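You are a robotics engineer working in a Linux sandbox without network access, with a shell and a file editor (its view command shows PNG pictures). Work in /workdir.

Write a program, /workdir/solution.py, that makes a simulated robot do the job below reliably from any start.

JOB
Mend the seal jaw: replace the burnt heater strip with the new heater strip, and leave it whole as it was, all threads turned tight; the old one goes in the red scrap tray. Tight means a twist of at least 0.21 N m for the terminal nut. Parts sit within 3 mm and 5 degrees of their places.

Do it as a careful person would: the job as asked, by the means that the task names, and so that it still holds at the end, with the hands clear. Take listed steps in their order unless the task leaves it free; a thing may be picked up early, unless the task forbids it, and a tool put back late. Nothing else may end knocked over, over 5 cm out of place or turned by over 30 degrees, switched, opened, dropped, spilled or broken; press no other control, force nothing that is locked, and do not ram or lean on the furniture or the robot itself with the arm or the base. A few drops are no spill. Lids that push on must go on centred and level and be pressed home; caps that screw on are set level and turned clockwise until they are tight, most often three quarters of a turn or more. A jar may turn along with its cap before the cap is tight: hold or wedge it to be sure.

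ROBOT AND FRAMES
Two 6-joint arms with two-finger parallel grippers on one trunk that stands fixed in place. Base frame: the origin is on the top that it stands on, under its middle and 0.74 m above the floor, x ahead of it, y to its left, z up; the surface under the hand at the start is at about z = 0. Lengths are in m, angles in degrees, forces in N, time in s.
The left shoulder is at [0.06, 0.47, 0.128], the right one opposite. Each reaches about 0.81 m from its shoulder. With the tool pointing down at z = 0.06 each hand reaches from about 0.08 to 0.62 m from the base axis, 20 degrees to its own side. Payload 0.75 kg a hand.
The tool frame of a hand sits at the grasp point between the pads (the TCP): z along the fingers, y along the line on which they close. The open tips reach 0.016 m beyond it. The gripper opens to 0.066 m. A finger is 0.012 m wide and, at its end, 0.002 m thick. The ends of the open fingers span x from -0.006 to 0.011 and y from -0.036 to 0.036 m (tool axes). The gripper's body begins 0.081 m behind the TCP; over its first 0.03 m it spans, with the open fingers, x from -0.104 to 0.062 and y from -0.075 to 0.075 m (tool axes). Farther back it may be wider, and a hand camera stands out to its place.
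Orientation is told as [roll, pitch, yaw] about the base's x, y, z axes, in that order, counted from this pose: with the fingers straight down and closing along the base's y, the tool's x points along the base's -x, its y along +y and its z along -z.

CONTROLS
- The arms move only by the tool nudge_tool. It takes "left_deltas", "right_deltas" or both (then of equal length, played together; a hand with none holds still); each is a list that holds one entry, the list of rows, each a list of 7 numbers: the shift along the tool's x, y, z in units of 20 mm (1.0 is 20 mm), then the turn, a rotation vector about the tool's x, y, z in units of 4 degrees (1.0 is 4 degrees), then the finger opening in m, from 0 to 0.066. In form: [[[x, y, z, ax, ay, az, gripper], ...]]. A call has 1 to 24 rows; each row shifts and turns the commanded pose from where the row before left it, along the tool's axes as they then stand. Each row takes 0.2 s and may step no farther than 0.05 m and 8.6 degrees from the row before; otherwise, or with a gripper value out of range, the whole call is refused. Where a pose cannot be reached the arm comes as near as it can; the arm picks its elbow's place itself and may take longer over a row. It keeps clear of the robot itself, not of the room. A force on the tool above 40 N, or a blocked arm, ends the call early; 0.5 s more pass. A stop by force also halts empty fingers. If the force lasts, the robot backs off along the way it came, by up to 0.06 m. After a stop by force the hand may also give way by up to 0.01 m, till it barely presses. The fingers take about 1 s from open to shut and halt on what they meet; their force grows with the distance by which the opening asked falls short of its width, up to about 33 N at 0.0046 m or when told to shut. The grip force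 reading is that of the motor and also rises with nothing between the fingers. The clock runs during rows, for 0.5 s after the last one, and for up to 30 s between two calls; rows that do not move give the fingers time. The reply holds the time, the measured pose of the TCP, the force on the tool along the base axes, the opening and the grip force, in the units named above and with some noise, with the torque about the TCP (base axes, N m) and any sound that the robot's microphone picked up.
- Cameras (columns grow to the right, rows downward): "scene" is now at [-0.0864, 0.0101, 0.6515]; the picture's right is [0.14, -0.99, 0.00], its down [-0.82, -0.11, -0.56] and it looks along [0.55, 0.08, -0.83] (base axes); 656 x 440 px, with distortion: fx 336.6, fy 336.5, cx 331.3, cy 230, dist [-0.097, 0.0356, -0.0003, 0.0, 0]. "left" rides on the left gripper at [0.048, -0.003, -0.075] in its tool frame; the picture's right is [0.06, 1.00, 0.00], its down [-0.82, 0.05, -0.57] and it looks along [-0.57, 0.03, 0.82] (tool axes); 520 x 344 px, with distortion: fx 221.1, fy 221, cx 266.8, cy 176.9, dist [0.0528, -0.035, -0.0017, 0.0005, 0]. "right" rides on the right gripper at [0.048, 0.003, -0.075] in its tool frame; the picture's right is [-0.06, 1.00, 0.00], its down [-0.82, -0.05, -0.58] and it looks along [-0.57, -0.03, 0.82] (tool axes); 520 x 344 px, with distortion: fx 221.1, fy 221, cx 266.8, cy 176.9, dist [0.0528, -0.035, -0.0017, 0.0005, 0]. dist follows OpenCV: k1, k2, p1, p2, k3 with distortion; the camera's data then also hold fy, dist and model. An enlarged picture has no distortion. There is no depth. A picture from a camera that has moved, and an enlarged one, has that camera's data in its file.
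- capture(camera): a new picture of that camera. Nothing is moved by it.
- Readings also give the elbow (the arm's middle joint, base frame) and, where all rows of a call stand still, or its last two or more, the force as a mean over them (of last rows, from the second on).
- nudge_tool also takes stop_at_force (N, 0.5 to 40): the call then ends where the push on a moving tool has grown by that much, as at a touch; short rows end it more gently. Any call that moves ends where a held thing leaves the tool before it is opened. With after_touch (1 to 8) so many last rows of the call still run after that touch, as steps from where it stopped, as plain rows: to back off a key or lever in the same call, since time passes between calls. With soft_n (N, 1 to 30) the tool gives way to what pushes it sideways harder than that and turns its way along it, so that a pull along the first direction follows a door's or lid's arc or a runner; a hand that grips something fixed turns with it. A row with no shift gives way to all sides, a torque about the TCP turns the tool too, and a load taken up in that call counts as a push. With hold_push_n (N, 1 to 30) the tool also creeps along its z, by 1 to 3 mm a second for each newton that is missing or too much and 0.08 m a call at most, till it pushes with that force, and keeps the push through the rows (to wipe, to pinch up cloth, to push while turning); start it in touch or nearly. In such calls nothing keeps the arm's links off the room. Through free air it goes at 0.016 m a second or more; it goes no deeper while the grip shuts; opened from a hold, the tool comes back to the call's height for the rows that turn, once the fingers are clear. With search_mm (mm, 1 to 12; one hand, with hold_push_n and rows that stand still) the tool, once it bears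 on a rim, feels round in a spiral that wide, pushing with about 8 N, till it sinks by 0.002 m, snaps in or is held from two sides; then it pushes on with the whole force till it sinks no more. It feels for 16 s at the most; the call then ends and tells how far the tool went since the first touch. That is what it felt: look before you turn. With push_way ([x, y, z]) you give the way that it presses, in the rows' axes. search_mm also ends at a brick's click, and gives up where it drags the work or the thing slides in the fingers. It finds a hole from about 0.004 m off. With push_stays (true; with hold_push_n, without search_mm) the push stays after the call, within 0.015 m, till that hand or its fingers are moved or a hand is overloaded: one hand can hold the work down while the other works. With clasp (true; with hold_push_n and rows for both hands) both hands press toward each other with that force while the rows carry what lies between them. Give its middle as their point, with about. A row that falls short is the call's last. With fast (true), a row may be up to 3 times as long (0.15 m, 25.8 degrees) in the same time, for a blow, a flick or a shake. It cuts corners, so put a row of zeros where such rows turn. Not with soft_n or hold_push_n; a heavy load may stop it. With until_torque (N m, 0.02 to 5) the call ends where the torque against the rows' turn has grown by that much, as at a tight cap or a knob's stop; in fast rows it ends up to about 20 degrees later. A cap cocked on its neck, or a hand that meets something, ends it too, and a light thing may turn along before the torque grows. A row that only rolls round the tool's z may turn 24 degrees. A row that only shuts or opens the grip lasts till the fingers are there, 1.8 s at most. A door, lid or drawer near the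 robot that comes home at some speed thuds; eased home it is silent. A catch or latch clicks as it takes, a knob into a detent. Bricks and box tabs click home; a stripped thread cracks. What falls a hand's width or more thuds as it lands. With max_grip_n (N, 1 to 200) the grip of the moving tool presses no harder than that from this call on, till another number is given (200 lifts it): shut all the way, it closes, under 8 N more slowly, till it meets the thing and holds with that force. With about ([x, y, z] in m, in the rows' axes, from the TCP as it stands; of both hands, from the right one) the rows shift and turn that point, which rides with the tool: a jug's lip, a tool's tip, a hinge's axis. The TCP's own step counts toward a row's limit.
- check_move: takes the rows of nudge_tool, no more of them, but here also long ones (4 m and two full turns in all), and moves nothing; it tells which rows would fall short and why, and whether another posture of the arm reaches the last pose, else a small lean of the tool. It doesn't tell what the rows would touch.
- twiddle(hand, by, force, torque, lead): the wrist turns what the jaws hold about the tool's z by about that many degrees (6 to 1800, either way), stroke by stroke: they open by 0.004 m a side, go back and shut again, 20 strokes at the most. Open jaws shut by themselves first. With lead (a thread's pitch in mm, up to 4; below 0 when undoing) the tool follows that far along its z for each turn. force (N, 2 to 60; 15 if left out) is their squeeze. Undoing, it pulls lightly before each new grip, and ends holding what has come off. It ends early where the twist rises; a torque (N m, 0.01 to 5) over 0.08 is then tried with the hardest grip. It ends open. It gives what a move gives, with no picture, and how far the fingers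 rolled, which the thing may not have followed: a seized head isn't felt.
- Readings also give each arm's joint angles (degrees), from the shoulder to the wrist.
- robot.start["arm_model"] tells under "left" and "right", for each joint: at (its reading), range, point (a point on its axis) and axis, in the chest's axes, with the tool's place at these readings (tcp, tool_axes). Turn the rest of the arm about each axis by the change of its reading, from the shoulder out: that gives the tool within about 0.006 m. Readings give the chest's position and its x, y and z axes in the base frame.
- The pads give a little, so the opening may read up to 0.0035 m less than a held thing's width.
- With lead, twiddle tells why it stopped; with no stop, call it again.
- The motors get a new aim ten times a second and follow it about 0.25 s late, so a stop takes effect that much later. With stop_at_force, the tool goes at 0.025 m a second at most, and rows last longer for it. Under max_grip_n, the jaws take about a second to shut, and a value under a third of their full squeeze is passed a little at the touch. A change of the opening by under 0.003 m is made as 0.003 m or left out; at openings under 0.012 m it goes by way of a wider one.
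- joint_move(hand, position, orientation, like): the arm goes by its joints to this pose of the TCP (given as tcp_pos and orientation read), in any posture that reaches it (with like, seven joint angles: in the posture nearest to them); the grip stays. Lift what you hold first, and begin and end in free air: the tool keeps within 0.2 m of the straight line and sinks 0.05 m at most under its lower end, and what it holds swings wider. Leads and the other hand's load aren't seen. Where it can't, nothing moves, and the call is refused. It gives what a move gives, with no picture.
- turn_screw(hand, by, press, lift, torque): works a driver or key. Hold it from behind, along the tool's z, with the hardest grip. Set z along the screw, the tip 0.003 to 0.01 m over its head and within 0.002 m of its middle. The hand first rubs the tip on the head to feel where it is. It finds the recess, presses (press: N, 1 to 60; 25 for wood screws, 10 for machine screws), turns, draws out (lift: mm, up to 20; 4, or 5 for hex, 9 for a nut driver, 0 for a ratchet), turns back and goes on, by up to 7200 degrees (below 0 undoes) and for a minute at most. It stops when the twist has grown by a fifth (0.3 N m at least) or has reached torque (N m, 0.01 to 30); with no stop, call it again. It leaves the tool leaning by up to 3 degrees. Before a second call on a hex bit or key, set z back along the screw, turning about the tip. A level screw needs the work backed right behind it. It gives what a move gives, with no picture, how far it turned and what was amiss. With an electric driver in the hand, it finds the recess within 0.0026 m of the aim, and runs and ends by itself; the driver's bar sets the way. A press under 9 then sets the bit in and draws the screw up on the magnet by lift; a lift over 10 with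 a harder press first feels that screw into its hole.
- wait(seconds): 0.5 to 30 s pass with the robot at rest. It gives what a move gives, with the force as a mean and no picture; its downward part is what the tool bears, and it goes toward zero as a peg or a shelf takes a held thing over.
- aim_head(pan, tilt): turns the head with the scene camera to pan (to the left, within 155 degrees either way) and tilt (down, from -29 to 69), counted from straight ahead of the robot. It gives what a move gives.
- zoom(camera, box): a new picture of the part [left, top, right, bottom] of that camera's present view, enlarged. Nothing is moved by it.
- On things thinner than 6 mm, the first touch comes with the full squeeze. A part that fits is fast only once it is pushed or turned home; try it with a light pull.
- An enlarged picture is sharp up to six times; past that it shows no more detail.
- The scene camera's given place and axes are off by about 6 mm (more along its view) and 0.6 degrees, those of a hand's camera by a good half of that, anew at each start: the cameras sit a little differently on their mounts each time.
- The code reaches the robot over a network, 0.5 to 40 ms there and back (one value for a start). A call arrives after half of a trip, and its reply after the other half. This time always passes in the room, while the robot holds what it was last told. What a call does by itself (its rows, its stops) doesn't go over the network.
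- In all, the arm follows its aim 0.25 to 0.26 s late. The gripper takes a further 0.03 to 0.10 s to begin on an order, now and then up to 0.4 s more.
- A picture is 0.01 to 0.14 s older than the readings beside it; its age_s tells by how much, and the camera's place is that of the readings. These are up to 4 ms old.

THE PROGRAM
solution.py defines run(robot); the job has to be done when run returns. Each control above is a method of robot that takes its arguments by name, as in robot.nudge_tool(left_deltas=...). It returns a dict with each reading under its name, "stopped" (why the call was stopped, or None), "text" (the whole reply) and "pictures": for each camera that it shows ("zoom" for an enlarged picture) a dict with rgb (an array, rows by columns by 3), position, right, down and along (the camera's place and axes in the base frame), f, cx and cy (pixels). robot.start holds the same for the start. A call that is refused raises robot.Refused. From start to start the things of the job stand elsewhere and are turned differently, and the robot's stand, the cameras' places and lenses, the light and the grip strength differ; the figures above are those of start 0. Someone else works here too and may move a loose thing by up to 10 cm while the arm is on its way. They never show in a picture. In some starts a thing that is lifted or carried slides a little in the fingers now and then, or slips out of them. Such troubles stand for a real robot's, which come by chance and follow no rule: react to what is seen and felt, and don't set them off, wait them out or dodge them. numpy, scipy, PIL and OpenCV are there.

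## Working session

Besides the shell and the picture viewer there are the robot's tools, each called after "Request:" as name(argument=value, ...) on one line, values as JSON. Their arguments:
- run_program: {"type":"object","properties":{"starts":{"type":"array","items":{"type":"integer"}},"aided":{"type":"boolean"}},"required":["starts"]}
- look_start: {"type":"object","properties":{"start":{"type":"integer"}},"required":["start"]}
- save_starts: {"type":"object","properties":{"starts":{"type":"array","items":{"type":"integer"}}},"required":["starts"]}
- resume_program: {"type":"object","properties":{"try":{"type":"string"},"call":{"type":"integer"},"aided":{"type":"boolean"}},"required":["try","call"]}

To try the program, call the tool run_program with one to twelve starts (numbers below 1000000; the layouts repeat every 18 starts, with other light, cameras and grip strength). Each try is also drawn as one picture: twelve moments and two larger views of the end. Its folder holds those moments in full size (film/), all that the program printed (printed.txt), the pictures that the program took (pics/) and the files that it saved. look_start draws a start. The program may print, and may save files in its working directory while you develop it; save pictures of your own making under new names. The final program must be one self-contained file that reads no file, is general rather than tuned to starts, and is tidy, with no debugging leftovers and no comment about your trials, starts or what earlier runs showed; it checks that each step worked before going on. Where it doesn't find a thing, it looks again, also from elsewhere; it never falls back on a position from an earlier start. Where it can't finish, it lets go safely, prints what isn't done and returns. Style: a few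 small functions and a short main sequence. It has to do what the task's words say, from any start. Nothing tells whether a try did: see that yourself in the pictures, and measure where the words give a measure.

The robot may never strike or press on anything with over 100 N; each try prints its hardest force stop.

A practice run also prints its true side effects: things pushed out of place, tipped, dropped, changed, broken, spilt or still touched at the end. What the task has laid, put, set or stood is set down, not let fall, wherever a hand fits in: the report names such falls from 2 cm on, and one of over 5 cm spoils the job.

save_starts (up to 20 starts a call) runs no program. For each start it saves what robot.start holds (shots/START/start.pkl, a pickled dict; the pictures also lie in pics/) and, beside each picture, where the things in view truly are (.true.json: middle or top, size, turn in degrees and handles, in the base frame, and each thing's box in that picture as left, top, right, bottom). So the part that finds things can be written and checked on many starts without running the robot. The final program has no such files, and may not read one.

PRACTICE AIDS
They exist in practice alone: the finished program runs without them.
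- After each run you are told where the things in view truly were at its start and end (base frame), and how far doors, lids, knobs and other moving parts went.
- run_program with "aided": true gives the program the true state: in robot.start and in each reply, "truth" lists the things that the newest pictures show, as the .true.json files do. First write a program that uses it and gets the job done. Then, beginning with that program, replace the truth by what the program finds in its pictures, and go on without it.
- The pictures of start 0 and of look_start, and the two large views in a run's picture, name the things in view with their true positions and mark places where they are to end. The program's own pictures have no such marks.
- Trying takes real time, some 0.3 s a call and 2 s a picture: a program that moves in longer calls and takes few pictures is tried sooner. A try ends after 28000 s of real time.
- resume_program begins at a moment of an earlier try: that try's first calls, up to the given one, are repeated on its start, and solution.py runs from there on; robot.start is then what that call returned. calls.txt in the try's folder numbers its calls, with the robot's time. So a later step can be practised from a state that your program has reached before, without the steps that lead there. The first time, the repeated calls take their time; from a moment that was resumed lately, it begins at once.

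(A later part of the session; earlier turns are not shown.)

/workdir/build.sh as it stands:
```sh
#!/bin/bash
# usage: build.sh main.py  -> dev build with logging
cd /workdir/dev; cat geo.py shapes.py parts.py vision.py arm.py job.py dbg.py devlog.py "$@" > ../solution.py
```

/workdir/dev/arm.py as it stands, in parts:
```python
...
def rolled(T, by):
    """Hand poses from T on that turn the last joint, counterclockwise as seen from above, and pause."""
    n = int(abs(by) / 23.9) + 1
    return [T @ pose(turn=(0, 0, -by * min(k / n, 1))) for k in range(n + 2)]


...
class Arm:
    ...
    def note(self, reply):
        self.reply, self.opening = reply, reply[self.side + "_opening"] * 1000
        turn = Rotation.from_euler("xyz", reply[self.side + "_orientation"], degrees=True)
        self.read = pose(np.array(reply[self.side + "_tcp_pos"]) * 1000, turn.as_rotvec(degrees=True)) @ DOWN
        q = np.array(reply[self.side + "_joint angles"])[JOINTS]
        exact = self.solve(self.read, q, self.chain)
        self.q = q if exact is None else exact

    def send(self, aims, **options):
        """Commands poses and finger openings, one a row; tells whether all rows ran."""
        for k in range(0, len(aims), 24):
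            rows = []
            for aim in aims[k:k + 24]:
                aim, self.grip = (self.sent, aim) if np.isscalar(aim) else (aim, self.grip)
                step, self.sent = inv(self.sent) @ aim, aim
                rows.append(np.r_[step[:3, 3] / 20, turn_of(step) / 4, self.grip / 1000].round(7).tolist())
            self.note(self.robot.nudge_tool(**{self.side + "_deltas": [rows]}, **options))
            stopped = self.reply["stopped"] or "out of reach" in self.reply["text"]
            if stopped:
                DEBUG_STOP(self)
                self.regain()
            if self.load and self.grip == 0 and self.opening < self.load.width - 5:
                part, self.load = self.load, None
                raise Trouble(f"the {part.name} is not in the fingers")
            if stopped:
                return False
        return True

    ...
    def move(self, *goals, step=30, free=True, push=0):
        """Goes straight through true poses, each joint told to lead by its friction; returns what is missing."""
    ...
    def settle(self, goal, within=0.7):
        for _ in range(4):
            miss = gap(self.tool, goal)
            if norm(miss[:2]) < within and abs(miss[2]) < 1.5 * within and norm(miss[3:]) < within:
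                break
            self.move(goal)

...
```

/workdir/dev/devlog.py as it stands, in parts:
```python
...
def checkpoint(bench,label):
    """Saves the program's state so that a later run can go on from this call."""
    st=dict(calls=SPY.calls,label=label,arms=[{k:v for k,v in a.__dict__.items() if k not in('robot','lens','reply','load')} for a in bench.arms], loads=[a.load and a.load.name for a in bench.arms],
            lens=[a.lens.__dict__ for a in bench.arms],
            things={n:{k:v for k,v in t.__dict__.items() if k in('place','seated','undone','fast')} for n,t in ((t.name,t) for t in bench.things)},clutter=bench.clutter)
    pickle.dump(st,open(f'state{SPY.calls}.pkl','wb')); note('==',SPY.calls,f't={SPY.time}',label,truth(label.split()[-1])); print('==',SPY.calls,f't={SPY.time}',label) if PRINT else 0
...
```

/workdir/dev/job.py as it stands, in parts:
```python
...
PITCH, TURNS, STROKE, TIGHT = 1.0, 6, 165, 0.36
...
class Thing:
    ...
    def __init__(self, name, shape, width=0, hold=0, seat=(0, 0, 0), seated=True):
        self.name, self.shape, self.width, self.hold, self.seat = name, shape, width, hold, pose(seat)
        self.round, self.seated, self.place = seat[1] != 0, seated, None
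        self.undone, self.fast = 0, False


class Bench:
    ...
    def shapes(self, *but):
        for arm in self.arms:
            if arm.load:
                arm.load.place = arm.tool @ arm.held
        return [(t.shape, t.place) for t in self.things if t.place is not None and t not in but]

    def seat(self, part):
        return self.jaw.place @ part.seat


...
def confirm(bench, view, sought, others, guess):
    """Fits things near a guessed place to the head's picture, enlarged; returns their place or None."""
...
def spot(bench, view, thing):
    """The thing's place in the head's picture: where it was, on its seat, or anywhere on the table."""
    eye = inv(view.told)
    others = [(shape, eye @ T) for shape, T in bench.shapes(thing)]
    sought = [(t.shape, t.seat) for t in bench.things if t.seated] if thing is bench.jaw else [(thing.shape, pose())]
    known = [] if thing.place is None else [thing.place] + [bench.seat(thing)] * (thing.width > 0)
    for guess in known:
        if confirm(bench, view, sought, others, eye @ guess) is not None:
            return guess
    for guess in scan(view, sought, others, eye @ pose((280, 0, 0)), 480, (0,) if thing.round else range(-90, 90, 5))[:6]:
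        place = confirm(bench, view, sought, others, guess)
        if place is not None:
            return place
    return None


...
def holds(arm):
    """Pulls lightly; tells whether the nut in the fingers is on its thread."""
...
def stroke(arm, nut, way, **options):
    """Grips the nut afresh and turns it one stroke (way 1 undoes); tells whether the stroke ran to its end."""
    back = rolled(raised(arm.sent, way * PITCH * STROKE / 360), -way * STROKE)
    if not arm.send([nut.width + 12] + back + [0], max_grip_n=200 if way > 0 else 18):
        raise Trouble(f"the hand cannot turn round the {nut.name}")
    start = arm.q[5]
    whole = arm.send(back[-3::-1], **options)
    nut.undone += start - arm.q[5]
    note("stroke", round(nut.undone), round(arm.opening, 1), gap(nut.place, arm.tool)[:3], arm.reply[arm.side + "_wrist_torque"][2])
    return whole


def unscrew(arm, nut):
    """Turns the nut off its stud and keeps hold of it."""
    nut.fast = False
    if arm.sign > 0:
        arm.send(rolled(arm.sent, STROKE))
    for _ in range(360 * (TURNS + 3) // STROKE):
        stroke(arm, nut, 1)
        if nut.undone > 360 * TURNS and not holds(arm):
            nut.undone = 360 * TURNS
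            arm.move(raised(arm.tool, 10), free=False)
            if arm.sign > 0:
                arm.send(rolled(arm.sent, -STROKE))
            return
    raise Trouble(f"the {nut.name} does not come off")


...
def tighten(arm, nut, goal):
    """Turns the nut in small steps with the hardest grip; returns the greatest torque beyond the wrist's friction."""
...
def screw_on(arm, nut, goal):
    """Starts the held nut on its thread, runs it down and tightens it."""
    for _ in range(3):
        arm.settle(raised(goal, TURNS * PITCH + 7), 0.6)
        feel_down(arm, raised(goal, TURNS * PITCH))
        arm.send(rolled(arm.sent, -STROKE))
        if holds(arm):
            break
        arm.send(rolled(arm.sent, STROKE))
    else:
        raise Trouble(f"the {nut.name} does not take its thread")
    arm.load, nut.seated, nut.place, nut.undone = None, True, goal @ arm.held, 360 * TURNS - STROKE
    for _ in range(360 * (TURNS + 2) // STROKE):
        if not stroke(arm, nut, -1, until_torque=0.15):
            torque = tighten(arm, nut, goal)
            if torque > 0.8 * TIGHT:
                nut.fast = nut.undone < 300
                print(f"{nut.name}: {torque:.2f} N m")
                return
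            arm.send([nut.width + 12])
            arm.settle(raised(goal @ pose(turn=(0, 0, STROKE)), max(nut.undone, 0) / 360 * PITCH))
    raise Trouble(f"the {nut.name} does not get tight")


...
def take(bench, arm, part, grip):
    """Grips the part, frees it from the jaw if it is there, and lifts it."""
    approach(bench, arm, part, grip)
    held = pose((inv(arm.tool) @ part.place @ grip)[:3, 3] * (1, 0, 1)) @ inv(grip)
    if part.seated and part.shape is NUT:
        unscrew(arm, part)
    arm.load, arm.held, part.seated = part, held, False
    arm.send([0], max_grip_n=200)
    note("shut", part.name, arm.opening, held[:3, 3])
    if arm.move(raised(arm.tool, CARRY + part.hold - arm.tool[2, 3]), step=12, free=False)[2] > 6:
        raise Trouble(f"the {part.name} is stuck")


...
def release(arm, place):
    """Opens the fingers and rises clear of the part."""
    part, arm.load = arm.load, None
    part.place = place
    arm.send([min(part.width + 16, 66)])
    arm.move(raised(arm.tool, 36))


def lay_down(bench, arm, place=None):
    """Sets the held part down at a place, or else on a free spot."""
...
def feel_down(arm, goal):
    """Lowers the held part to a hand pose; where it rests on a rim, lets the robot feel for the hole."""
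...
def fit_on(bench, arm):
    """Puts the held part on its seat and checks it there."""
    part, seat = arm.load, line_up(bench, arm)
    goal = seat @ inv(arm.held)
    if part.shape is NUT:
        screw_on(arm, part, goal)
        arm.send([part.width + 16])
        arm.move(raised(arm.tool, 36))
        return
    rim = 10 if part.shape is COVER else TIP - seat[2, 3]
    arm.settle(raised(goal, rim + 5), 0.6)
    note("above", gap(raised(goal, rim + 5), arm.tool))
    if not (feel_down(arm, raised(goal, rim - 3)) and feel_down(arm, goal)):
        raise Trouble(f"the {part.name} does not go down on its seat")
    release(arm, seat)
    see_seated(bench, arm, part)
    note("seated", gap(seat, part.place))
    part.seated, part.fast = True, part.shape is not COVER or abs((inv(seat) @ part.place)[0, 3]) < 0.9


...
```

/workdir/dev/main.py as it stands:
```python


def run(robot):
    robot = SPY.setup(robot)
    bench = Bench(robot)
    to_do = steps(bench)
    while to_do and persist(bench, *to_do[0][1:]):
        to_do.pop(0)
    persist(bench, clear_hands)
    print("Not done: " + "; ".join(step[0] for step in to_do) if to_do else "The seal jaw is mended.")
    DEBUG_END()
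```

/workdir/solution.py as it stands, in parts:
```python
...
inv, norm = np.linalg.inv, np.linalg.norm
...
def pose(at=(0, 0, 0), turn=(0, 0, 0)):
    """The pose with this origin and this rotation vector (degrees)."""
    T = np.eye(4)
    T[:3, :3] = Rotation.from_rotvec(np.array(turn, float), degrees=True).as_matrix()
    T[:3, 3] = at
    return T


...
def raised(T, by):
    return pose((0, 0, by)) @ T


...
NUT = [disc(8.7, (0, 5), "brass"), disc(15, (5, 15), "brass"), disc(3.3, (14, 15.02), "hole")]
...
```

View /workdir/pics/m.png

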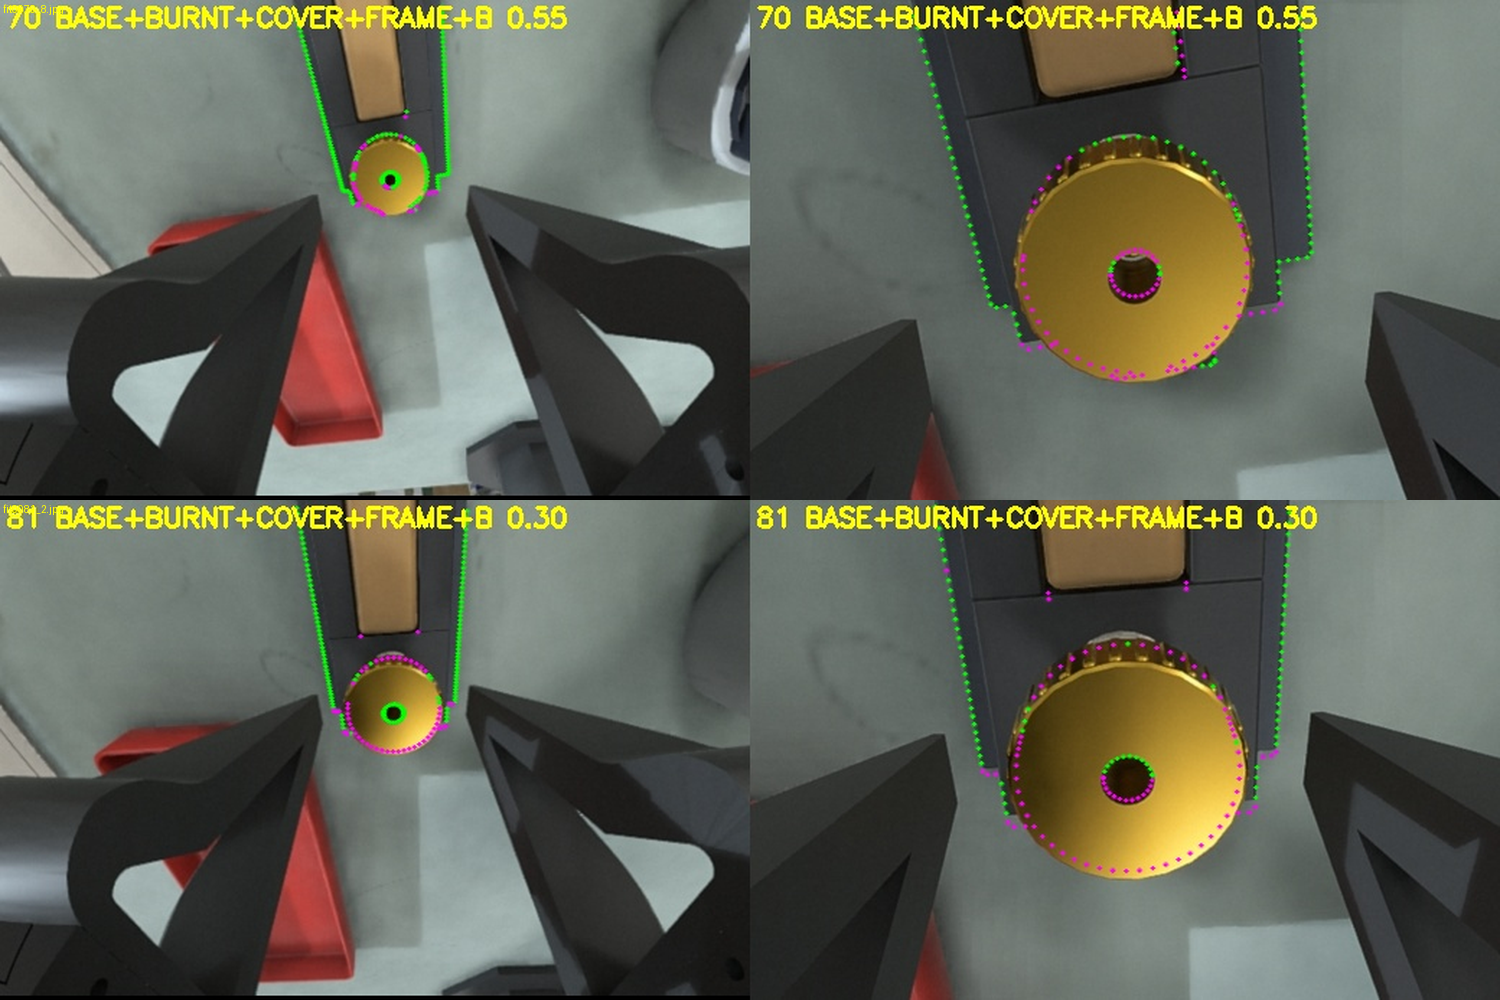

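```bash
cd /workdir/dev; cp job.py old/job_020.py; cp arm.py old/arm_020.py; python3 - <<'E'
s=open('job.py').read()
def rep(a,b,n=1):
    global s
    assert s.count(a)>=1,a
    s=s.replace(a,b) if n==0 else s.replace(a,b,n)
rep('''            if arm.load:
                arm.load.place = arm.tool @ arm.held
''','''            if arm.load and not arm.load.seated:
                arm.load.place = arm.tool @ arm.held
''')
rep('''        return self.jaw.place @ part.seat
''','''        return raised(self.jaw.place @ part.seat, part.undone * PITCH / 360)
''')
rep('''    known = [] if thing.place is None else [thing.place] + [bench.seat(thing)] * (thing.width > 0)
''','''    known = [] if thing.place is None else [bench.seat(thing)] * (thing.width > 0) + [thing.place]
''')
rep('''    start = arm.q[5]
    whole = arm.send(back[-3::-1], **options)
    nut.undone += start - arm.q[5]
''','''    start = arm.q[5]
    whole = arm.send(back[-3::-1], **options)
    nut.undone += arm.q[5] - start
    nut.place = raised(nut.place, (arm.q[5] - start) * PITCH / 360)
''')
rep('''    nut.fast = False
    if arm.sign > 0:
        arm.send(rolled(arm.sent, STROKE))
    for _ in range(360 * (TURNS + 3) // STROKE):
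        stroke(arm, nut, 1)
        if nut.undone > 360 * TURNS and not holds(arm):
            nut.undone = 360 * TURNS
''','''    if arm.sign > 0:
        arm.send(rolled(arm.sent, STROKE))
    for _ in range(360 * (TURNS + 3) // STROKE):
        if not stroke(arm, nut, 1):
            break
        if nut.undone > 360 * (TURNS - 0.4) and not holds(arm):
            nut.undone, nut.seated = 360 * TURNS, False
''')
rep('''        arm.settle(raised(goal, TURNS * PITCH + 7), 0.6)
        feel_down(arm, raised(goal, TURNS * PITCH))
''','''        arm.settle(raised(goal, 7), 0.6)
        feel_down(arm, goal)
''')
rep('''    arm.load, nut.seated, nut.place, nut.undone = None, True, goal @ arm.held, 360 * TURNS - STROKE
''','''    nut.seated, nut.place, nut.undone = True, goal @ arm.held, 360 * TURNS - STROKE
''')
rep('''            torque = tighten(arm, nut, goal)
''','''            goal = nut.place @ inv(arm.held)
            torque = tighten(arm, nut, goal)
''')
rep('''            arm.settle(raised(goal @ pose(turn=(0, 0, STROKE)), max(nut.undone, 0) / 360 * PITCH))
''','''            arm.settle(goal @ pose(turn=(0, 0, STROKE)))
''')
rep('''    held = pose((inv(arm.tool) @ part.place @ grip)[:3, 3] * (1, 0, 1)) @ inv(grip)
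    if part.seated and part.shape is NUT:
        unscrew(arm, part)
    arm.load, arm.held, part.seated = part, held, False
    arm.send([0], max_grip_n=200)
    note("shut", part.name, arm.opening, held[:3, 3])
''','''    arm.load, part.fast = part, False
    arm.held = pose((inv(arm.tool) @ part.place @ grip)[:3, 3] * (1, 0, 1)) @ inv(grip)
    if part.seated and part.shape is NUT:
        unscrew(arm, part)
    else:
        arm.send([0], max_grip_n=200)
    part.seated = False
    note("shut", part.name, arm.opening, arm.held[:3, 3])
''')
rep('''        arm.send([part.width + 16])
        arm.move(raised(arm.tool, 36))
        return
''','''        return release(arm, part.place)
''')
rep('''        if arm.load:
            lay_down(bench, arm)
        if arm.grip < 1:
''','''        if arm.load and arm.load.seated:
            release(arm, arm.load.place)
        elif arm.load:
            lay_down(bench, arm)
        if arm.grip < 1:
''')
open('job.py','w').write(s)
s=open('arm.py').read()
rep('''                part, self.load = self.load, None
''','''                part, self.load.seated, self.load = self.load, False, None
''')
open('arm.py','w').write(s)
E
cd ..; ./build.sh main.py; python3 -m pyflakes solution.py 2>/dev/null | head; python3 -c "import ast;ast.parse(open('solution.py').read())"; grep -n "def screw_on" -A28 solution.py
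```

```text
858:def screw_on(arm, nut, goal):
859-    """Starts the held nut on its thread, runs it down and tightens it."""
860-    for _ in range(3):
861-        arm.settle(raised(goal, 7), 0.6)
862-        feel_down(arm, goal)
863-        arm.send(rolled(arm.sent, -STROKE))
864-        if holds(arm):
865-            break
866-        arm.send(rolled(arm.sent, STROKE))
867-    else:
868-        raise Trouble(f"the {nut.name} does not take its thread")
869-    nut.seated, nut.place, nut.undone = True, goal @ arm.held, 360 * TURNS - STROKE
870-    for _ in range(360 * (TURNS + 2) // STROKE):
871-        if not stroke(arm, nut, -1, until_torque=0.15):
872-            goal = nut.place @ inv(arm.held)
873-            torque = tighten(arm, nut, goal)
874-            if torque > 0.8 * TIGHT:
875-                nut.fast = nut.undone < 300
876-                print(f"{nut.name}: {torque:.2f} N m")
877-                return
878-            arm.send([nut.width + 12])
879-            arm.settle(goal @ pose(turn=(0, 0, STROKE)))
880-    raise Trouble(f"the {nut.name} does not get tight")
881-
882-
883-# ---------------------------------------------------------------- taking and setting down
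884-
885-def approach(bench, arm, part, grip):
886-    """Brings the open fingers round the part, looking at it on the way down."""
```

```bash
cd /workdir/dev; python3 - <<'E'
s=open('job.py').read()
def rep(a,b,n=1):
    global s
    assert s.count(a)>=1,a
    s=s.replace(a,b) if n==0 else s.replace(a,b,n)
rep('''        self.undone, self.fast = 0, False
''','''        self.undone, self.fast, self.taken = 0, False, False

    def turn(self, by):
        self.undone, self.place = self.undone + by, raised(self.place, by * PITCH / 360)
''')
rep('''    nut.undone += arm.q[5] - start
    nut.place = raised(nut.place, (arm.q[5] - start) * PITCH / 360)
''','''    nut.turn(arm.q[5] - start)
''')
rep('''    nut.seated, nut.place, nut.undone = True, goal @ arm.held, 360 * TURNS - STROKE
''','''    nut.seated, nut.place = True, goal @ arm.held
    nut.turn(-STROKE)
''')
rep('''    known = [] if thing.place is None else [bench.seat(thing)] * (thing.width > 0) + [thing.place]
    for guess in known:
        if confirm(bench, view, sought, others, eye @ guess) is not None:
            return guess
''','''    known = bench.seat(thing) if thing.place is None and thing.taken else thing.place
    if known is not None and confirm(bench, view, sought, others, eye @ known) is not None:
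        return known
''')
rep('''    arm.load, part.fast = part, False
''','''    arm.load, part.fast, part.taken = part, False, True
''')
open('job.py','w').write(s)
s=open('arm.py').read()
rep('''                part, self.load.seated, self.load = self.load, False, None
''','''                part, self.load = self.load, None
                part.place, part.seated = None, False
''')
open('arm.py','w').write(s)
s=open('devlog.py').read()
rep("('place','seated','undone','fast')","('place','seated','undone','fast','taken')")
open('devlog.py','w').write(s)
E
cd ..; ./build.sh main.py; python3 -c "import ast;ast.parse(open('solution.py').read())"
```

```text
(no output)
```

Request:
run_program(starts=[0,1,2,9,12,15], aided=true)

```text
start 0: the program ran to its end; ended at 476 s after 251 calls; force stops 3, the hardest at 48 N; side effects: none; picture: runs/021_start0/film.png
truly, at the start (base frame, m): new heater strip middle [0.148, -0.249, 0.005], turned -117.0 degrees; seal cover middle [0.15, 0.05, 0.047], turned -90.0 degrees; clamp frame middle [0.15, 0.05, 0.05], turned -90.0 degrees; terminal nut middle [0.15, 0.15, 0.073], turned -90.0 degrees; terminal nut middle [0.15, -0.05, 0.073], turned -90.0 degrees; red scrap tray top [0.26, 0.33, 0.004], turned -90.0 degrees; leaflet middle [0.446, -0.069, 0.133], turned -83.0 degrees; red scrap tray middle [0.26, 0.33, 0.015], turned -90.0 degrees
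truly, at the end (base frame, m): new heater strip middle [0.148, -0.249, 0.005], turned -117.0 degrees; seal cover middle [0.151, 0.051, 0.047], turned -90.0 degrees; clamp frame middle [0.15, 0.051, 0.05], turned -90.0 degrees; ceramic bush middle [0.154, 0.299, 0.006], turned -90.0 degrees; terminal nut middle [0.108, 0.258, 0.008], turned -99.0 degrees; terminal nut middle [0.15, -0.05, 0.079], turned 141.0 degrees; burnt heater strip middle [0.151, 0.051, 0.041], turned -90.0 degrees; red scrap tray top [0.26, 0.33, 0.004], turned -90.0 degrees; red scrap tray middle [0.26, 0.33, 0.015], turned -90.0 degrees; leaflet middle [0.446, -0.069, 0.133], turned -83.0 degrees
Mishap: the right arm was stopped on its way.
Mishap: the right nut does not come off.
Mishap: the right nut is not in the fingers.
Mishap: the right nut does not come off.
Mishap: the right nut is not in the fingers.
Mishap: the right arm was stopped on its way.
Mishap: the right arm was stopped on its way.
Mishap: the right arm was stopped on its way.
Not done: take off the right nut; take off the right bush; bring the new strip within reach; take off the frame; take off the cover; put the burnt strip in the scrap tray; put on the new strip; put on the cover; put on the frame; put on the right bush; put on the left bush; put on the right nut; put on the left nut
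cost {'joint_move': (6, 6, 5), 'nudge_tool': (169, 483, 464), 'capture': (25, 28, 0), 'zoom': (44, 51, 0), 'aim_head': (6, 6, 7)} real 632

start 1: the program ran to its end; ended at 466 s after 233 calls; force stops 0; side effects: none; picture: runs/021_start1/film.png
truly, at the start (base frame, m): new heater strip middle [0.222, -0.28, 0.005], turned 163.0 degrees; seal cover middle [0.2, -0.1, 0.047], turned -90.0 degrees; clamp frame middle [0.2, -0.1, 0.05], turned -90.0 degrees; terminal nut middle [0.2, 0.0, 0.073], turned -90.0 degrees; terminal nut middle [0.2, -0.2, 0.073], turned -90.0 degrees; red scrap tray top [0.31, 0.18, 0.004], turned -90.0 degrees; leaflet middle [0.532, -0.115, 0.133], turned -86.0 degrees; red scrap tray middle [0.31, 0.18, 0.015], turned -90.0 degrees
truly, at the end (base frame, m): new heater strip middle [0.222, -0.28, 0.005], turned 163.0 degrees; seal cover middle [0.202, -0.102, 0.047], turned -90.0 degrees; clamp frame middle [0.201, -0.101, 0.05], turned -90.0 degrees; ceramic bush middle [0.294, -0.024, 0.006], turned -90.0 degrees; ceramic bush middle [0.2, -0.201, 0.06], turned -89.0 degrees; terminal nut middle [0.163, 0.109, 0.008], turned -106.0 degrees; terminal nut middle [0.2, -0.2, 0.079], turned -50.0 degrees; burnt heater strip middle [0.201, -0.1, 0.041], turned -90.0 degrees; red scrap tray top [0.31, 0.18, 0.004], turned -90.0 degrees; red scrap tray middle [0.31, 0.18, 0.015], turned -90.0 degrees; leaflet middle [0.532, -0.115, 0.133], turned -86.0 degrees
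Mishap: the right nut does not come off.
Mishap: the right nut does not come off.
Mishap: the hand cannot turn round the right nut.
Mishap: the right nut is not in the fingers.
Mishap: the right arm was stopped on its way.
Not done: take off the right nut; take off the right bush; bring the new strip within reach; take off the frame; take off the cover; put the burnt strip in the scrap tray; put on the new strip; put on the cover; put on the frame; put on the right bush; put on the left bush; put on the right nut; put on the left nut
cost {'joint_move': (4, 4, 3), 'nudge_tool': (170, 498, 458), 'capture': (22, 23, 0), 'zoom': (33, 41, 0), 'aim_head': (4, 5, 5)} real 631

start 2: the program ran to its end; ended at 392 s after 216 calls; force stops 0; side effects: none; picture: runs/021_start2/film.png
truly, at the start (base frame, m): new heater strip middle [0.164, -0.077, 0.005], turned -39.0 degrees; seal cover middle [0.3, 0.05, 0.047], turned -90.0 degrees; clamp frame middle [0.3, 0.05, 0.05], turned -90.0 degrees; ceramic bush middle [0.3, 0.15, 0.06], turned -90.0 degrees; terminal nut middle [0.3, 0.15, 0.073], turned -90.0 degrees; terminal nut middle [0.3, -0.05, 0.073], turned -90.0 degrees; red scrap tray top [0.41, 0.33, 0.004], turned -90.0 degrees; red scrap tray middle [0.41, 0.33, 0.015], turned -90.0 degrees; leaflet middle [0.636, -0.008, 0.133], turned -98.0 degrees
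truly, at the end (base frame, m): new heater strip middle [0.164, -0.077, 0.005], turned -39.0 degrees; seal cover middle [0.3, 0.05, 0.047], turned -90.0 degrees; clamp frame middle [0.3, 0.05, 0.05], turned -90.0 degrees; ceramic bush middle [0.223, 0.213, 0.006], turned -90.0 degrees; ceramic bush middle [0.3, -0.05, 0.06], turned -90.0 degrees; terminal nut middle [0.258, 0.259, 0.008], turned -98.0 degrees; terminal nut middle [0.3, -0.05, 0.079], turned -78.0 degrees; burnt heater strip middle [0.3, 0.05, 0.041], turned -90.0 degrees; red scrap tray top [0.41, 0.33, 0.004], turned -90.0 degrees; red scrap tray middle [0.41, 0.33, 0.015], turned -90.0 degrees
Mishap: the right nut does not come off.
Mishap: the right nut is not in the fingers.
Mishap: the right nut is not in the fingers.
Mishap: the right nut is not in the fingers.
Mishap: the right nut is not in the fingers.
Not done: take off the right nut; take off the right bush; bring the new strip within reach; take off the frame; take off the cover; put the burnt strip in the scrap tray; put on the new strip; put on the cover; put on the frame; put on the right bush; put on the left bush; put on the right nut; put on the left nut
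cost {'joint_move': (2, 2, 2), 'nudge_tool': (142, 374, 384), 'capture': (25, 25, 0), 'zoom': (42, 46, 0), 'aim_head': (5, 4, 6)} real 504

start 9: the program ran to its end; ended at 384 s after 216 calls; force stops 0; side effects: none; picture: runs/021_start9/film.png
truly, at the start (base frame, m): new heater strip middle [0.193, -0.158, 0.005], turned 115.0 degrees; seal cover middle [0.3, -0.1, 0.047], turned -90.0 degrees; clamp frame middle [0.3, -0.1, 0.05], turned -90.0 degrees; ceramic bush middle [0.3, 0.0, 0.06], turned -90.0 degrees; ceramic bush middle [0.3, -0.2, 0.06], turned -90.0 degrees; terminal nut middle [0.3, 0.0, 0.073], turned -90.0 degrees; terminal nut middle [0.3, -0.2, 0.073], turned -90.0 degrees; red scrap tray top [0.41, 0.18, 0.004], turned -90.0 degrees; red scrap tray middle [0.41, 0.18, 0.015], turned -90.0 degrees; leaflet middle [0.577, -0.207, 0.133], turned -92.0 degrees
truly, at the end (base frame, m): new heater strip middle [0.193, -0.158, 0.005], turned 115.0 degrees; seal cover middle [0.3, -0.1, 0.047], turned -90.0 degrees; clamp frame middle [0.3, -0.1, 0.05], turned -90.0 degrees; ceramic bush middle [0.222, 0.061, 0.006], turned -90.0 degrees; ceramic bush middle [0.3, -0.2, 0.06], turned -90.0 degrees; terminal nut middle [0.259, 0.109, 0.008], turned -112.0 degrees; terminal nut middle [0.3, -0.2, 0.079], turned 140.0 degrees; red scrap tray top [0.41, 0.18, 0.004], turned -90.0 degrees; red scrap tray middle [0.41, 0.18, 0.015], turned -90.0 degrees; leaflet middle [0.577, -0.207, 0.133], turned -92.0 degrees
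Mishap: the right nut does not come off.
Mishap: the right nut is not in the fingers.
Mishap: the right nut is not in the fingers.
Mishap: the right nut is not in the fingers.
Mishap: the right nut is not in the fingers.
Not done: take off the right nut; take off the right bush; bring the new strip within reach; take off the frame; take off the cover; put the burnt strip in the scrap tray; put on the new strip; put on the cover; put on the frame; put on the right bush; put on the left bush; put on the right nut; put on the left nut
cost {'joint_move': (2, 2, 2), 'nudge_tool': (142, 381, 376), 'capture': (25, 27, 0), 'zoom': (42, 46, 0), 'aim_head': (5, 4, 6)} real 526

start 12: the program ran to its end; ended at 587 s after 364 calls; force stops 0; side effects: none; picture: runs/021_start12/film.png
truly, at the start (base frame, m): new heater strip middle [0.347, -0.301, 0.005], turned -135.0 degrees; seal cover middle [0.2, 0.05, 0.047], turned -90.0 degrees; clamp frame middle [0.2, 0.05, 0.05], turned -90.0 degrees; terminal nut middle [0.2, 0.15, 0.073], turned -90.0 degrees; terminal nut middle [0.2, -0.05, 0.073], turned -90.0 degrees; red scrap tray top [0.31, 0.33, 0.004], turned -90.0 degrees; leaflet middle [0.556, 0.068, 0.133], turned -91.0 degrees; red scrap tray middle [0.31, 0.33, 0.015], turned -90.0 degrees
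truly, at the end (base frame, m): new heater strip middle [0.347, -0.301, 0.005], turned -135.0 degrees; seal cover middle [0.386, 0.05, 0.011], turned -90.0 degrees; clamp frame middle [0.305, 0.027, 0.004], turned -90.0 degrees; ceramic bush middle [0.124, 0.211, 0.006], turned -90.0 degrees; ceramic bush middle [0.158, -0.154, 0.006], turned -91.0 degrees; terminal nut middle [0.16, 0.255, 0.008], turned -103.0 degrees; terminal nut middle [0.302, -0.144, 0.008], turned 16.0 degrees; burnt heater strip middle [0.201, 0.05, 0.041], turned -90.0 degrees; red scrap tray top [0.31, 0.33, 0.004], turned -90.0 degrees; red scrap tray middle [0.31, 0.33, 0.015], turned -90.0 degrees; leaflet middle [0.556, 0.068, 0.133], turned -91.0 degrees
Mishap: the right nut does not come off.
Mishap: the right nut does not come off.
Mishap: the right nut is not where it was.
Mishap: the right nut is not in the fingers.
Mishap: the burnt strip is not where it was.
Mishap: the burnt strip is not where it was.
Mishap: the burnt strip is not where it was.
Mishap: the burnt strip is not where it was.
Mishap: the burnt strip is not where it was.
Not done: put the burnt strip in the scrap tray; put on the new strip; put on the cover; put on the frame; put on the right bush; put on the left bush; put on the right nut; put on the left nut
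cost {'joint_move': (2, 2, 2), 'nudge_tool': (202, 596, 576), 'capture': (46, 44, 0), 'zoom': (105, 101, 0), 'aim_head': (9, 9, 9)} real 848

start 15: the program ran to its end; ended at 487 s after 255 calls; force stops 0; side effects: none; picture: runs/021_start15/film.png
truly, at the start (base frame, m): new heater strip middle [0.315, -0.289, 0.005], turned 125.0 degrees; seal cover middle [0.3, -0.05, 0.047], turned -90.0 degrees; clamp frame middle [0.3, -0.05, 0.05], turned -90.0 degrees; ceramic bush middle [0.3, 0.05, 0.06], turned -90.0 degrees; ceramic bush middle [0.3, -0.15, 0.06], turned -90.0 degrees; terminal nut middle [0.3, 0.05, 0.073], turned -90.0 degrees; terminal nut middle [0.3, -0.15, 0.073], turned -90.0 degrees; red scrap tray top [0.41, 0.23, 0.004], turned -90.0 degrees; red scrap tray middle [0.41, 0.23, 0.015], turned -90.0 degrees; leaflet middle [0.618, 0.029, 0.133], turned -88.0 degrees
truly, at the end (base frame, m): new heater strip middle [0.315, -0.289, 0.005], turned 125.0 degrees; seal cover middle [0.3, -0.05, 0.047], turned -90.0 degrees; clamp frame middle [0.3, -0.049, 0.05], turned -90.0 degrees; ceramic bush middle [0.221, 0.108, 0.006], turned -89.0 degrees; ceramic bush middle [0.3, -0.15, 0.06], turned -83.0 degrees; terminal nut middle [0.257, 0.157, 0.008], turned -103.0 degrees; terminal nut middle [0.3, -0.15, 0.079], turned -15.0 degrees; red scrap tray top [0.41, 0.23, 0.004], turned -90.0 degrees; red scrap tray middle [0.41, 0.23, 0.015], turned -90.0 degrees
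Mishap: the right nut does not come off.
Mishap: the right nut does not come off.
Mishap: the hand cannot turn round the right nut.
Mishap: the hand cannot turn round the right nut.
Mishap: the hand cannot turn round the right nut.
Not done: take off the right nut; take off the right bush; bring the new strip within reach; take off the frame; take off the cover; put the burnt strip in the scrap tray; put on the new strip; put on the cover; put on the frame; put on the right bush; put on the left bush; put on the right nut; put on the left nut
cost {'joint_move': (5, 6, 4), 'nudge_tool': (181, 507, 478), 'capture': (25, 26, 0), 'zoom': (39, 44, 0), 'aim_head': (5, 4, 5)} real 655
```

```bash
cd /workdir; for s in 2 12; do echo "=== $s"; sed -n '/fetch right nut/,$p' runs/021_start$s/notes.txt | cut -c1-190 | head -70; done
```

```text
=== 2
fetch right nut right [ 0. -0. 90.]
  [88] t=166.2 BASE+BURNT+COVER+FRAME+B share 0.89 x [ 11.25 -10.18   1.71  -0.38   2.47  -3.18] sd [0.04 0.08 0.17 0.1  0.06 0.04]
  [91] t=169.3 BASE+BURNT+COVER+FRAME+B share 0.95 x [ 0.07  1.36  0.4  -0.01  0.04  0.1 ] sd [0.05 0.06 0.13 0.08 0.05 0.05]
stroke -164 28.8 [-1.07  1.31 18.52] 0.02
stroke -329 27.8 [-0.74  0.33 19.78] -0.04
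stroke -493 28.8 [-0.94  0.41 20.93] -0.03
stroke -657 27.8 [-0.84  0.82 21.99] -0.01
stroke -821 28.8 [-0.95  1.22 23.05] -0.05
stroke -985 27.8 [-0.83  0.43 24.21] -0.06
stroke -1149 28.8 [-1.04  1.03 25.27] -0.01
stroke -1314 27.8 [-0.82  0.32 26.71] -0.07
stroke -1478 28.8 [-0.82  0.72 27.67] -0.05
stroke -1642 27.8 [-0.9   0.13 29.82] -0.05
stroke -1806 28.8 [-0.85  1.95 29.41] -0.04
stroke -1970 27.8 [-0.81  0.34 30.45] -0.06
stroke -2134 28.8 [-0.96  2.24 30.33] -0.02
stroke -2299 27.8 [-0.61  0.23 30.65] -0.02
stroke -2463 28.5 [-0.62  1.66 33.73] 0.02
stroke -2627 28.8 [-0.71  1.15 34.17] 0.01
stroke -2792 28.2 [-1.2   1.14 35.51] -0.06
stroke -2956 28.8 [-0.78  0.53 36.05] 0.01
stroke -3120 27.8 [-0.7   0.84 36.33] -0.05
TROUBLE 131 the right nut does not come off
  [137] t=286.4 TRAY share 0.58 x [-0.27 -0.05  0.    0.   -0.04 -0.03] sd [0.38 0.38 0.3  0.4  0.47 0.28]
spot scrap tray (array([396.61, 331.99,  -0.  ]), np.float64(0.32738807328090735))
  [138] t=286.4 STRIP share 0.82 x [-0.06  0.14 -0.01 -0.02  0.01 -0.02] sd [0.11 0.48 0.3  0.48 0.49 0.12]
spot new strip (array([156.92, -72.03,  -0.  ]), np.float64(51.504135843025715))
  [139] t=286.4 BUSH share 0.73 x [ 0.07 -0.36 -0.01 -0.01 -0.    0.08] sd [0.21 0.19 0.3  0.49 0.49 2.38]
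spot left bush (array([210.93, 213.8 ,   0.  ]), np.float64(-0.0012760895129998715))
  [140] t=286.4 NUT share 0.76 x [ 0.1  -1.89 -0.01 -0.02  0.05  0.16] sd [0.23 0.2  0.3  0.49 0.49 2.22]
spot left nut (array([245.09, 260.49,   0.  ]), np.float64(0.00012973153445370328))
fetch right nut right [ 0. -0. 90.]
  [143] t=292.2 BASE+BURNT+COVER+FRAME+B share 0.76 x [-0.32  0.11 -0.13 -0.05 -0.07  0.02] sd [0.06 0.05 0.19 0.11 0.07 0.05]
  [146] t=294.9 BASE+BURNT+COVER+FRAME+B share 0.73 x [ 0.18 -0.24  0.08 -0.   -0.04 -0.02] sd [0.07 0.06 0.23 0.09 0.08 0.05]
stroke -3285 25.3 [-0.73  1.7  19.1 ] -0.01
TROUBLE 154 the right nut is not in the fingers
  [159] t=318.5 TRAY share 0.58 x [-0.18 -0.04  0.    0.04 -0.06 -0.07] sd [0.39 0.38 0.3  0.4  0.47 0.28]
spot scrap tray (array([396.61, 331.99,  -0.  ]), np.float64(0.32738807328090735))
  [160] t=318.5 STRIP share 0.82 x [-0.06  0.15 -0.01 -0.02  0.01 -0.01] sd [0.11 0.48 0.3  0.48 0.49 0.12]
spot new strip (array([156.92, -72.03,  -0.  ]), np.float64(51.504135843025715))
  [161] t=318.5 BUSH share 0.73 x [ 0.07 -0.36 -0.01 -0.01 -0.    0.08] sd [0.21 0.19 0.3  0.49 0.49 2.38]
spot left bush (array([210.93, 213.8 ,   0.  ]), np.float64(-0.0012760895129998715))
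  [162] t=318.5 NUT share 0.98 x [ 8.15  3.38  0.02  0.02  0.09 -0.1 ] sd [0.26 0.15 0.3  0.48 0.48 2.26]
spot right nut (array([289.23, -48.08,  56.88]), np.float64(0.11741780167769611))
  [163] t=318.5 NUT share 0.79 x [ 0.1  -1.89 -0.01 -0.03  0.05  0.16] sd [0.23 0.2  0.3  0.49 0.49 2.22]
spot left nut (array([245.09, 260.49,   0.  ]), np.float64(0.00012973153445370328))
fetch right nut right [ 0. -0. 90.]
  [166] t=324.5 BASE+BURNT+COVER+FRAME+B share 0.77 x [ 0.05  0.2   0.01 -0.02 -0.   -0.03] sd [0.06 0.05 0.19 0.11 0.07 0.05]
  [169] t=327.5 BASE+BURNT+COVER+FRAME+B share 0.74 x [ 0.37  0.26  0.33  0.09 -0.12  0.01] sd [0.06 0.06 0.18 0.08 0.09 0.05]
TROUBLE 175 the right nut is not in the fingers
  [180] t=344.8 TRAY share 0.58 x [-0.15 -0.04  0.    0.02 -0.06 -0.05] sd [0.38 0.38 0.3  0.4  0.47 0.28]
spot scrap tray (array([396.61, 331.99,  -0.  ]), np.float64(0.32738807328090735))
  [181] t=344.8 STRIP share 0.75 x [-0.06  0.2  -0.01 -0.01  0.01 -0.01] sd [0.11 0.49 0.3  0.48 0.49 0.12]
spot new strip (array([156.92, -72.03,  -0.  ]), np.float64(51.504135843025715))
  [182] t=344.8 BUSH share 0.73 x [ 0.07 -0.36 -0.01 -0.01 -0.    0.06] sd [0.21 0.19 0.3  0.49 0.49 2.38]
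spot left bush (array([210.93, 213.8 ,   0.  ]), np.float64(-0.0012760895129998715))
  [183] t=344.8 NUT share 0.96 x [ 8.33  3.29  0.02  0.03  0.09 -0.06] sd [0.26 0.15 0.3  0.48 0.48 2.26]
spot right nut (array([289.23, -48.08,  56.88]), np.float64(0.11741780167769611))
  [184] t=344.8 NUT share 0.77 x [ 0.1  -1.9  -0.01 -0.02  0.04  0.18] sd [0.23 0.2  0.3  0.49 0.49 2.22]
spot left nut (array([245.09, 260.49,   0.  ]), np.float64(0.00012973153445370328))
fetch right nut right [ 0. -0. 90.]
  [187] t=350.8 BASE+BURNT+COVER+FRAME+B share 0.76 x [-0.64 -0.28 -0.43 -0.09  0.07 -0.01] sd [0.06 0.05 0.19 0.11 0.07 0.05]
  [190] t=353.5 BASE+BURNT+COVER+FRAME+B share 0.71 x [ 0.58  0.49  0.31  0.1  -0.11  0.01] sd [0.07 0.06 0.22 0.09 0.09 0.06]
TROUBLE 194 the right nut is not in the fingers
  [199] t=368.4 TRAY share 0.58 x [-0.24 -0.02  0.    0.02 -0.05 -0.1 ] sd [0.39 0.38 0.3  0.4  0.47 0.28]
spot scrap tray (array([396.61, 331.99,  -0.  ]), np.float64(0.32738807328090735))
  [200] t=368.4 STRIP share 0.85 x [-0.07  0.16 -0.01 -0.01  0.01 -0.01] sd [0.11 0.48 0.3  0.48 0.49 0.12]
spot new strip (array([156.92, -72.03,  -0.  ]), np.float64(51.504135843025715))
  [201] t=368.4 BUSH share 0.73 x [ 0.07 -0.36 -0.01 -0.01 -0.    0.08] sd [0.21 0.19 0.3  0.49 0.49 2.38]
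spot left bush (array([210.93, 213.8 ,   0.  ]), np.float64(-0.0012760895129998715))
=== 12
fetch right nut right [ 0. -0. 90.]
  [87] t=164.1 BASE+BURNT+COVER+FRAME+B share 0.96 x [-5.74 12.3   2.13  3.04  0.44 -0.9 ] sd [0.05 0.06 0.15 0.06 0.05 0.05]
  [90] t=167.1 BASE+BURNT+COVER+FRAME+B share 0.92 x [-0.16 -0.19 -0.53 -0.   -0.06 -0.03] sd [0.05 0.05 0.13 0.07 0.05 0.05]
stroke -164 28.9 [ 1.13  1.86 19.19] -0.06
stroke -328 27.9 [ 0.86  1.56 20.17] 0.01
stroke -493 28.9 [ 0.94  1.76 21.1 ] -0.04
stroke -657 27.9 [ 1.05  1.47 21.96] -0.01
stroke -822 28.9 [ 1.06  1.17 23.05] -0.02
stroke -986 27.5 [ 1.14  1.67 24.15] -0.03
stroke -1150 28.9 [ 1.16  1.27 25.25] 0.01
stroke -1315 27.5 [ 1.06  1.87 26.27] -0.04
stroke -1479 28.9 [ 1.08  0.67 27.09] -0.01
stroke -1643 27.9 [ 1.07  1.08 28.11] 0.0
stroke -1807 28.9 [ 0.99  1.08 28.99] 0.01
stroke -1971 27.9 [ 0.87  1.58 29.8 ] -0.09
stroke -2135 28.9 [ 0.99  1.18 30.78] 0.0
stroke -2300 27.9 [ 0.8   1.49 31.72] 0.03
stroke -2465 28.9 [ 0.72  1.59 32.68] 0.02
stroke -2629 27.9 [ 0.82  1.49 33.64] 0.03
stroke -2793 28.9 [ 0.82  0.99 34.83] 0.02
stroke -2958 27.9 [ 1.02  1.29 35.96] 0.0
stroke -3122 28.9 [ 1.02  1.5  37.7 ] 0.09
TROUBLE 130 the right nut does not come off
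  [136] t=284.1 TRAY share 0.91 x [-0.43 -0.13  0.05  0.22 -0.16  0.06] sd [0.26 0.21 0.29 0.18 0.4  0.12]
spot scrap tray (array([309.87, 328.69,  -0.  ]), np.float64(-0.07392561988172522))
  [137] t=284.1 STRIP share 0.94 x [-0.12 -0.15  0.01  0.11  0.17  0.03] sd [0.29 0.31 0.3  0.48 0.48 0.41]
spot new strip (array([ 344.04, -308.09,   -0.  ]), np.float64(-44.71183515527285))
  [138] t=284.1 BUSH share 0.99 x [ 0.27  1.42 -0.02  0.06  0.01  0.01] sd [0.14 0.14 0.3  0.46 0.46 2.35]
spot left bush (array([120.76, 209.2 ,   0.  ]), np.float64(0.0017463519476795387))
  [139] t=284.1 NUT share 0.95 x [ 1.99 -0.48  0.01 -0.03  0.02  0.2 ] sd [0.18 0.18 0.3  0.48 0.48 2.21]
spot left nut (array([155.63, 255.1 ,   0.  ]), np.float64(0.0008505836384534625))
fetch right nut right [ 0. -0. 90.]
  [142] t=289.6 BASE+BURNT+COVER+FRAME+B share 0.77 x [-0.04  0.12 -0.03  0.06 -0.16 -0.04] sd [0.07 0.05 0.18 0.11 0.08 0.05]
  [145] t=292.2 BASE+BURNT+COVER+FRAME+B share 0.71 x [ 0.23  0.05 -0.03  0.06 -0.02 -0.01] sd [0.08 0.05 0.17 0.09 0.09 0.05]
stroke -3287 24.8 [ 0.97  0.42 19.46] 0.01
stroke -3451 25.8 [ 0.59  0.33 20.54] -0.02
stroke -3616 24.8 [ 0.87  1.43 21.44] 0.02
stroke -3780 25.8 [ 0.88  0.63 22.33] -0.01
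stroke -3944 25.2 [ 0.99  1.24 23.35] 0.03
stroke -4109 26.2 [ 0.99  1.34 24.31] 0.09
stroke -4273 25.5 [ 0.9   1.24 25.46] -0.02
stroke -4438 26.5 [ 0.6  -0.16 26.09] -0.04
stroke -4602 25.8 [ 0.8   0.94 27.29] 0.02
stroke -4767 26.5 [ 0.89  1.24 28.33] -0.06
stroke -4931 26.2 [ 0.9   0.74 29.21] -0.01
stroke -5096 26.9 [ 0.91  0.55 30.28] 0.01
stroke -5261 25.8 [ 0.91  0.95 30.82] -0.04
stroke -5425 27.2 [ 1.03  0.95 32.08] -0.01
stroke -5589 26.2 [ 0.91  1.45 32.8 ] -0.01
stroke -5753 27.5 [ 0.83  2.06 34.53] -0.06
stroke -5917 27.5 [ 0.93  0.56 35.06] -0.01
stroke -6082 28.9 [ 1.03  0.66 36.4 ] 0.0
stroke -6247 27.9 [ 0.63  0.76 36.86] 0.03
TROUBLE 184 the right nut does not come off
  [190] t=407.4 TRAY share 0.90 x [-0.42 -0.14  0.04  0.25 -0.14  0.05] sd [0.26 0.21 0.29 0.18 0.39 0.12]
spot scrap tray (array([309.87, 328.69,  -0.  ]), np.float64(-0.07392561988172522))
  [191] t=407.4 STRIP share 0.94 x [-0.12 -0.15  0.01  0.11  0.17  0.03] sd [0.29 0.3  0.3  0.48 0.48 0.41]
spot new strip (array([ 344.04, -308.09,   -0.  ]), np.float64(-44.71183515527285))
  [192] t=407.4 BUSH share 0.99 x [ 0.27  1.42 -0.02  0.06  0.01  0.01] sd [0.14 0.14 0.3  0.46 0.46 2.35]
spot left bush (array([120.76, 209.2 ,   0.  ]), np.float64(0.0017463519476795387))
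  [193] t=407.4 NUT share 0.96 x [ 1.99 -0.48  0.01 -0.04  0.02  0.2 ] sd [0.18 0.18 0.3  0.48 0.48 2.21]
spot left nut (array([155.63, 255.1 ,   0.  ]), np.float64(0.0008505836384534625))
fetch right nut right [ 0. -0. 90.]
  [196] t=413.2 BASE+BURNT+COVER+FRAME+B share 0.71 x [-0.3   0.08 -0.04 -0.02 -0.05  0.  ] sd [0.07 0.04 0.16 0.09 0.08 0.05]
  [199] t=415.5 BASE+BURNT+COVER+FRAME+B share 0.52 x [ 0.23  0.1  -0.14  0.    0.05 -0.02] sd [0.11 0.05 0.19 0.08 0.14 0.06]
TROUBLE 199 the right nut is not where it was
  [203] t=422.0 TRAY share 0.91 x [-0.41 -0.14  0.05  0.23 -0.16  0.06] sd [0.26 0.21 0.29 0.18 0.39 0.12]
spot scrap tray (array([309.87, 328.69,  -0.  ]), np.float64(-0.07392561988172522))
  [204] t=422.0 STRIP share 0.94 x [-0.12 -0.17  0.01  0.1   0.17  0.03] sd [0.29 0.3  0.3  0.48 0.48 0.41]
spot new strip (array([ 344.04, -308.09,   -0.  ]), np.float64(-44.71183515527285))
```

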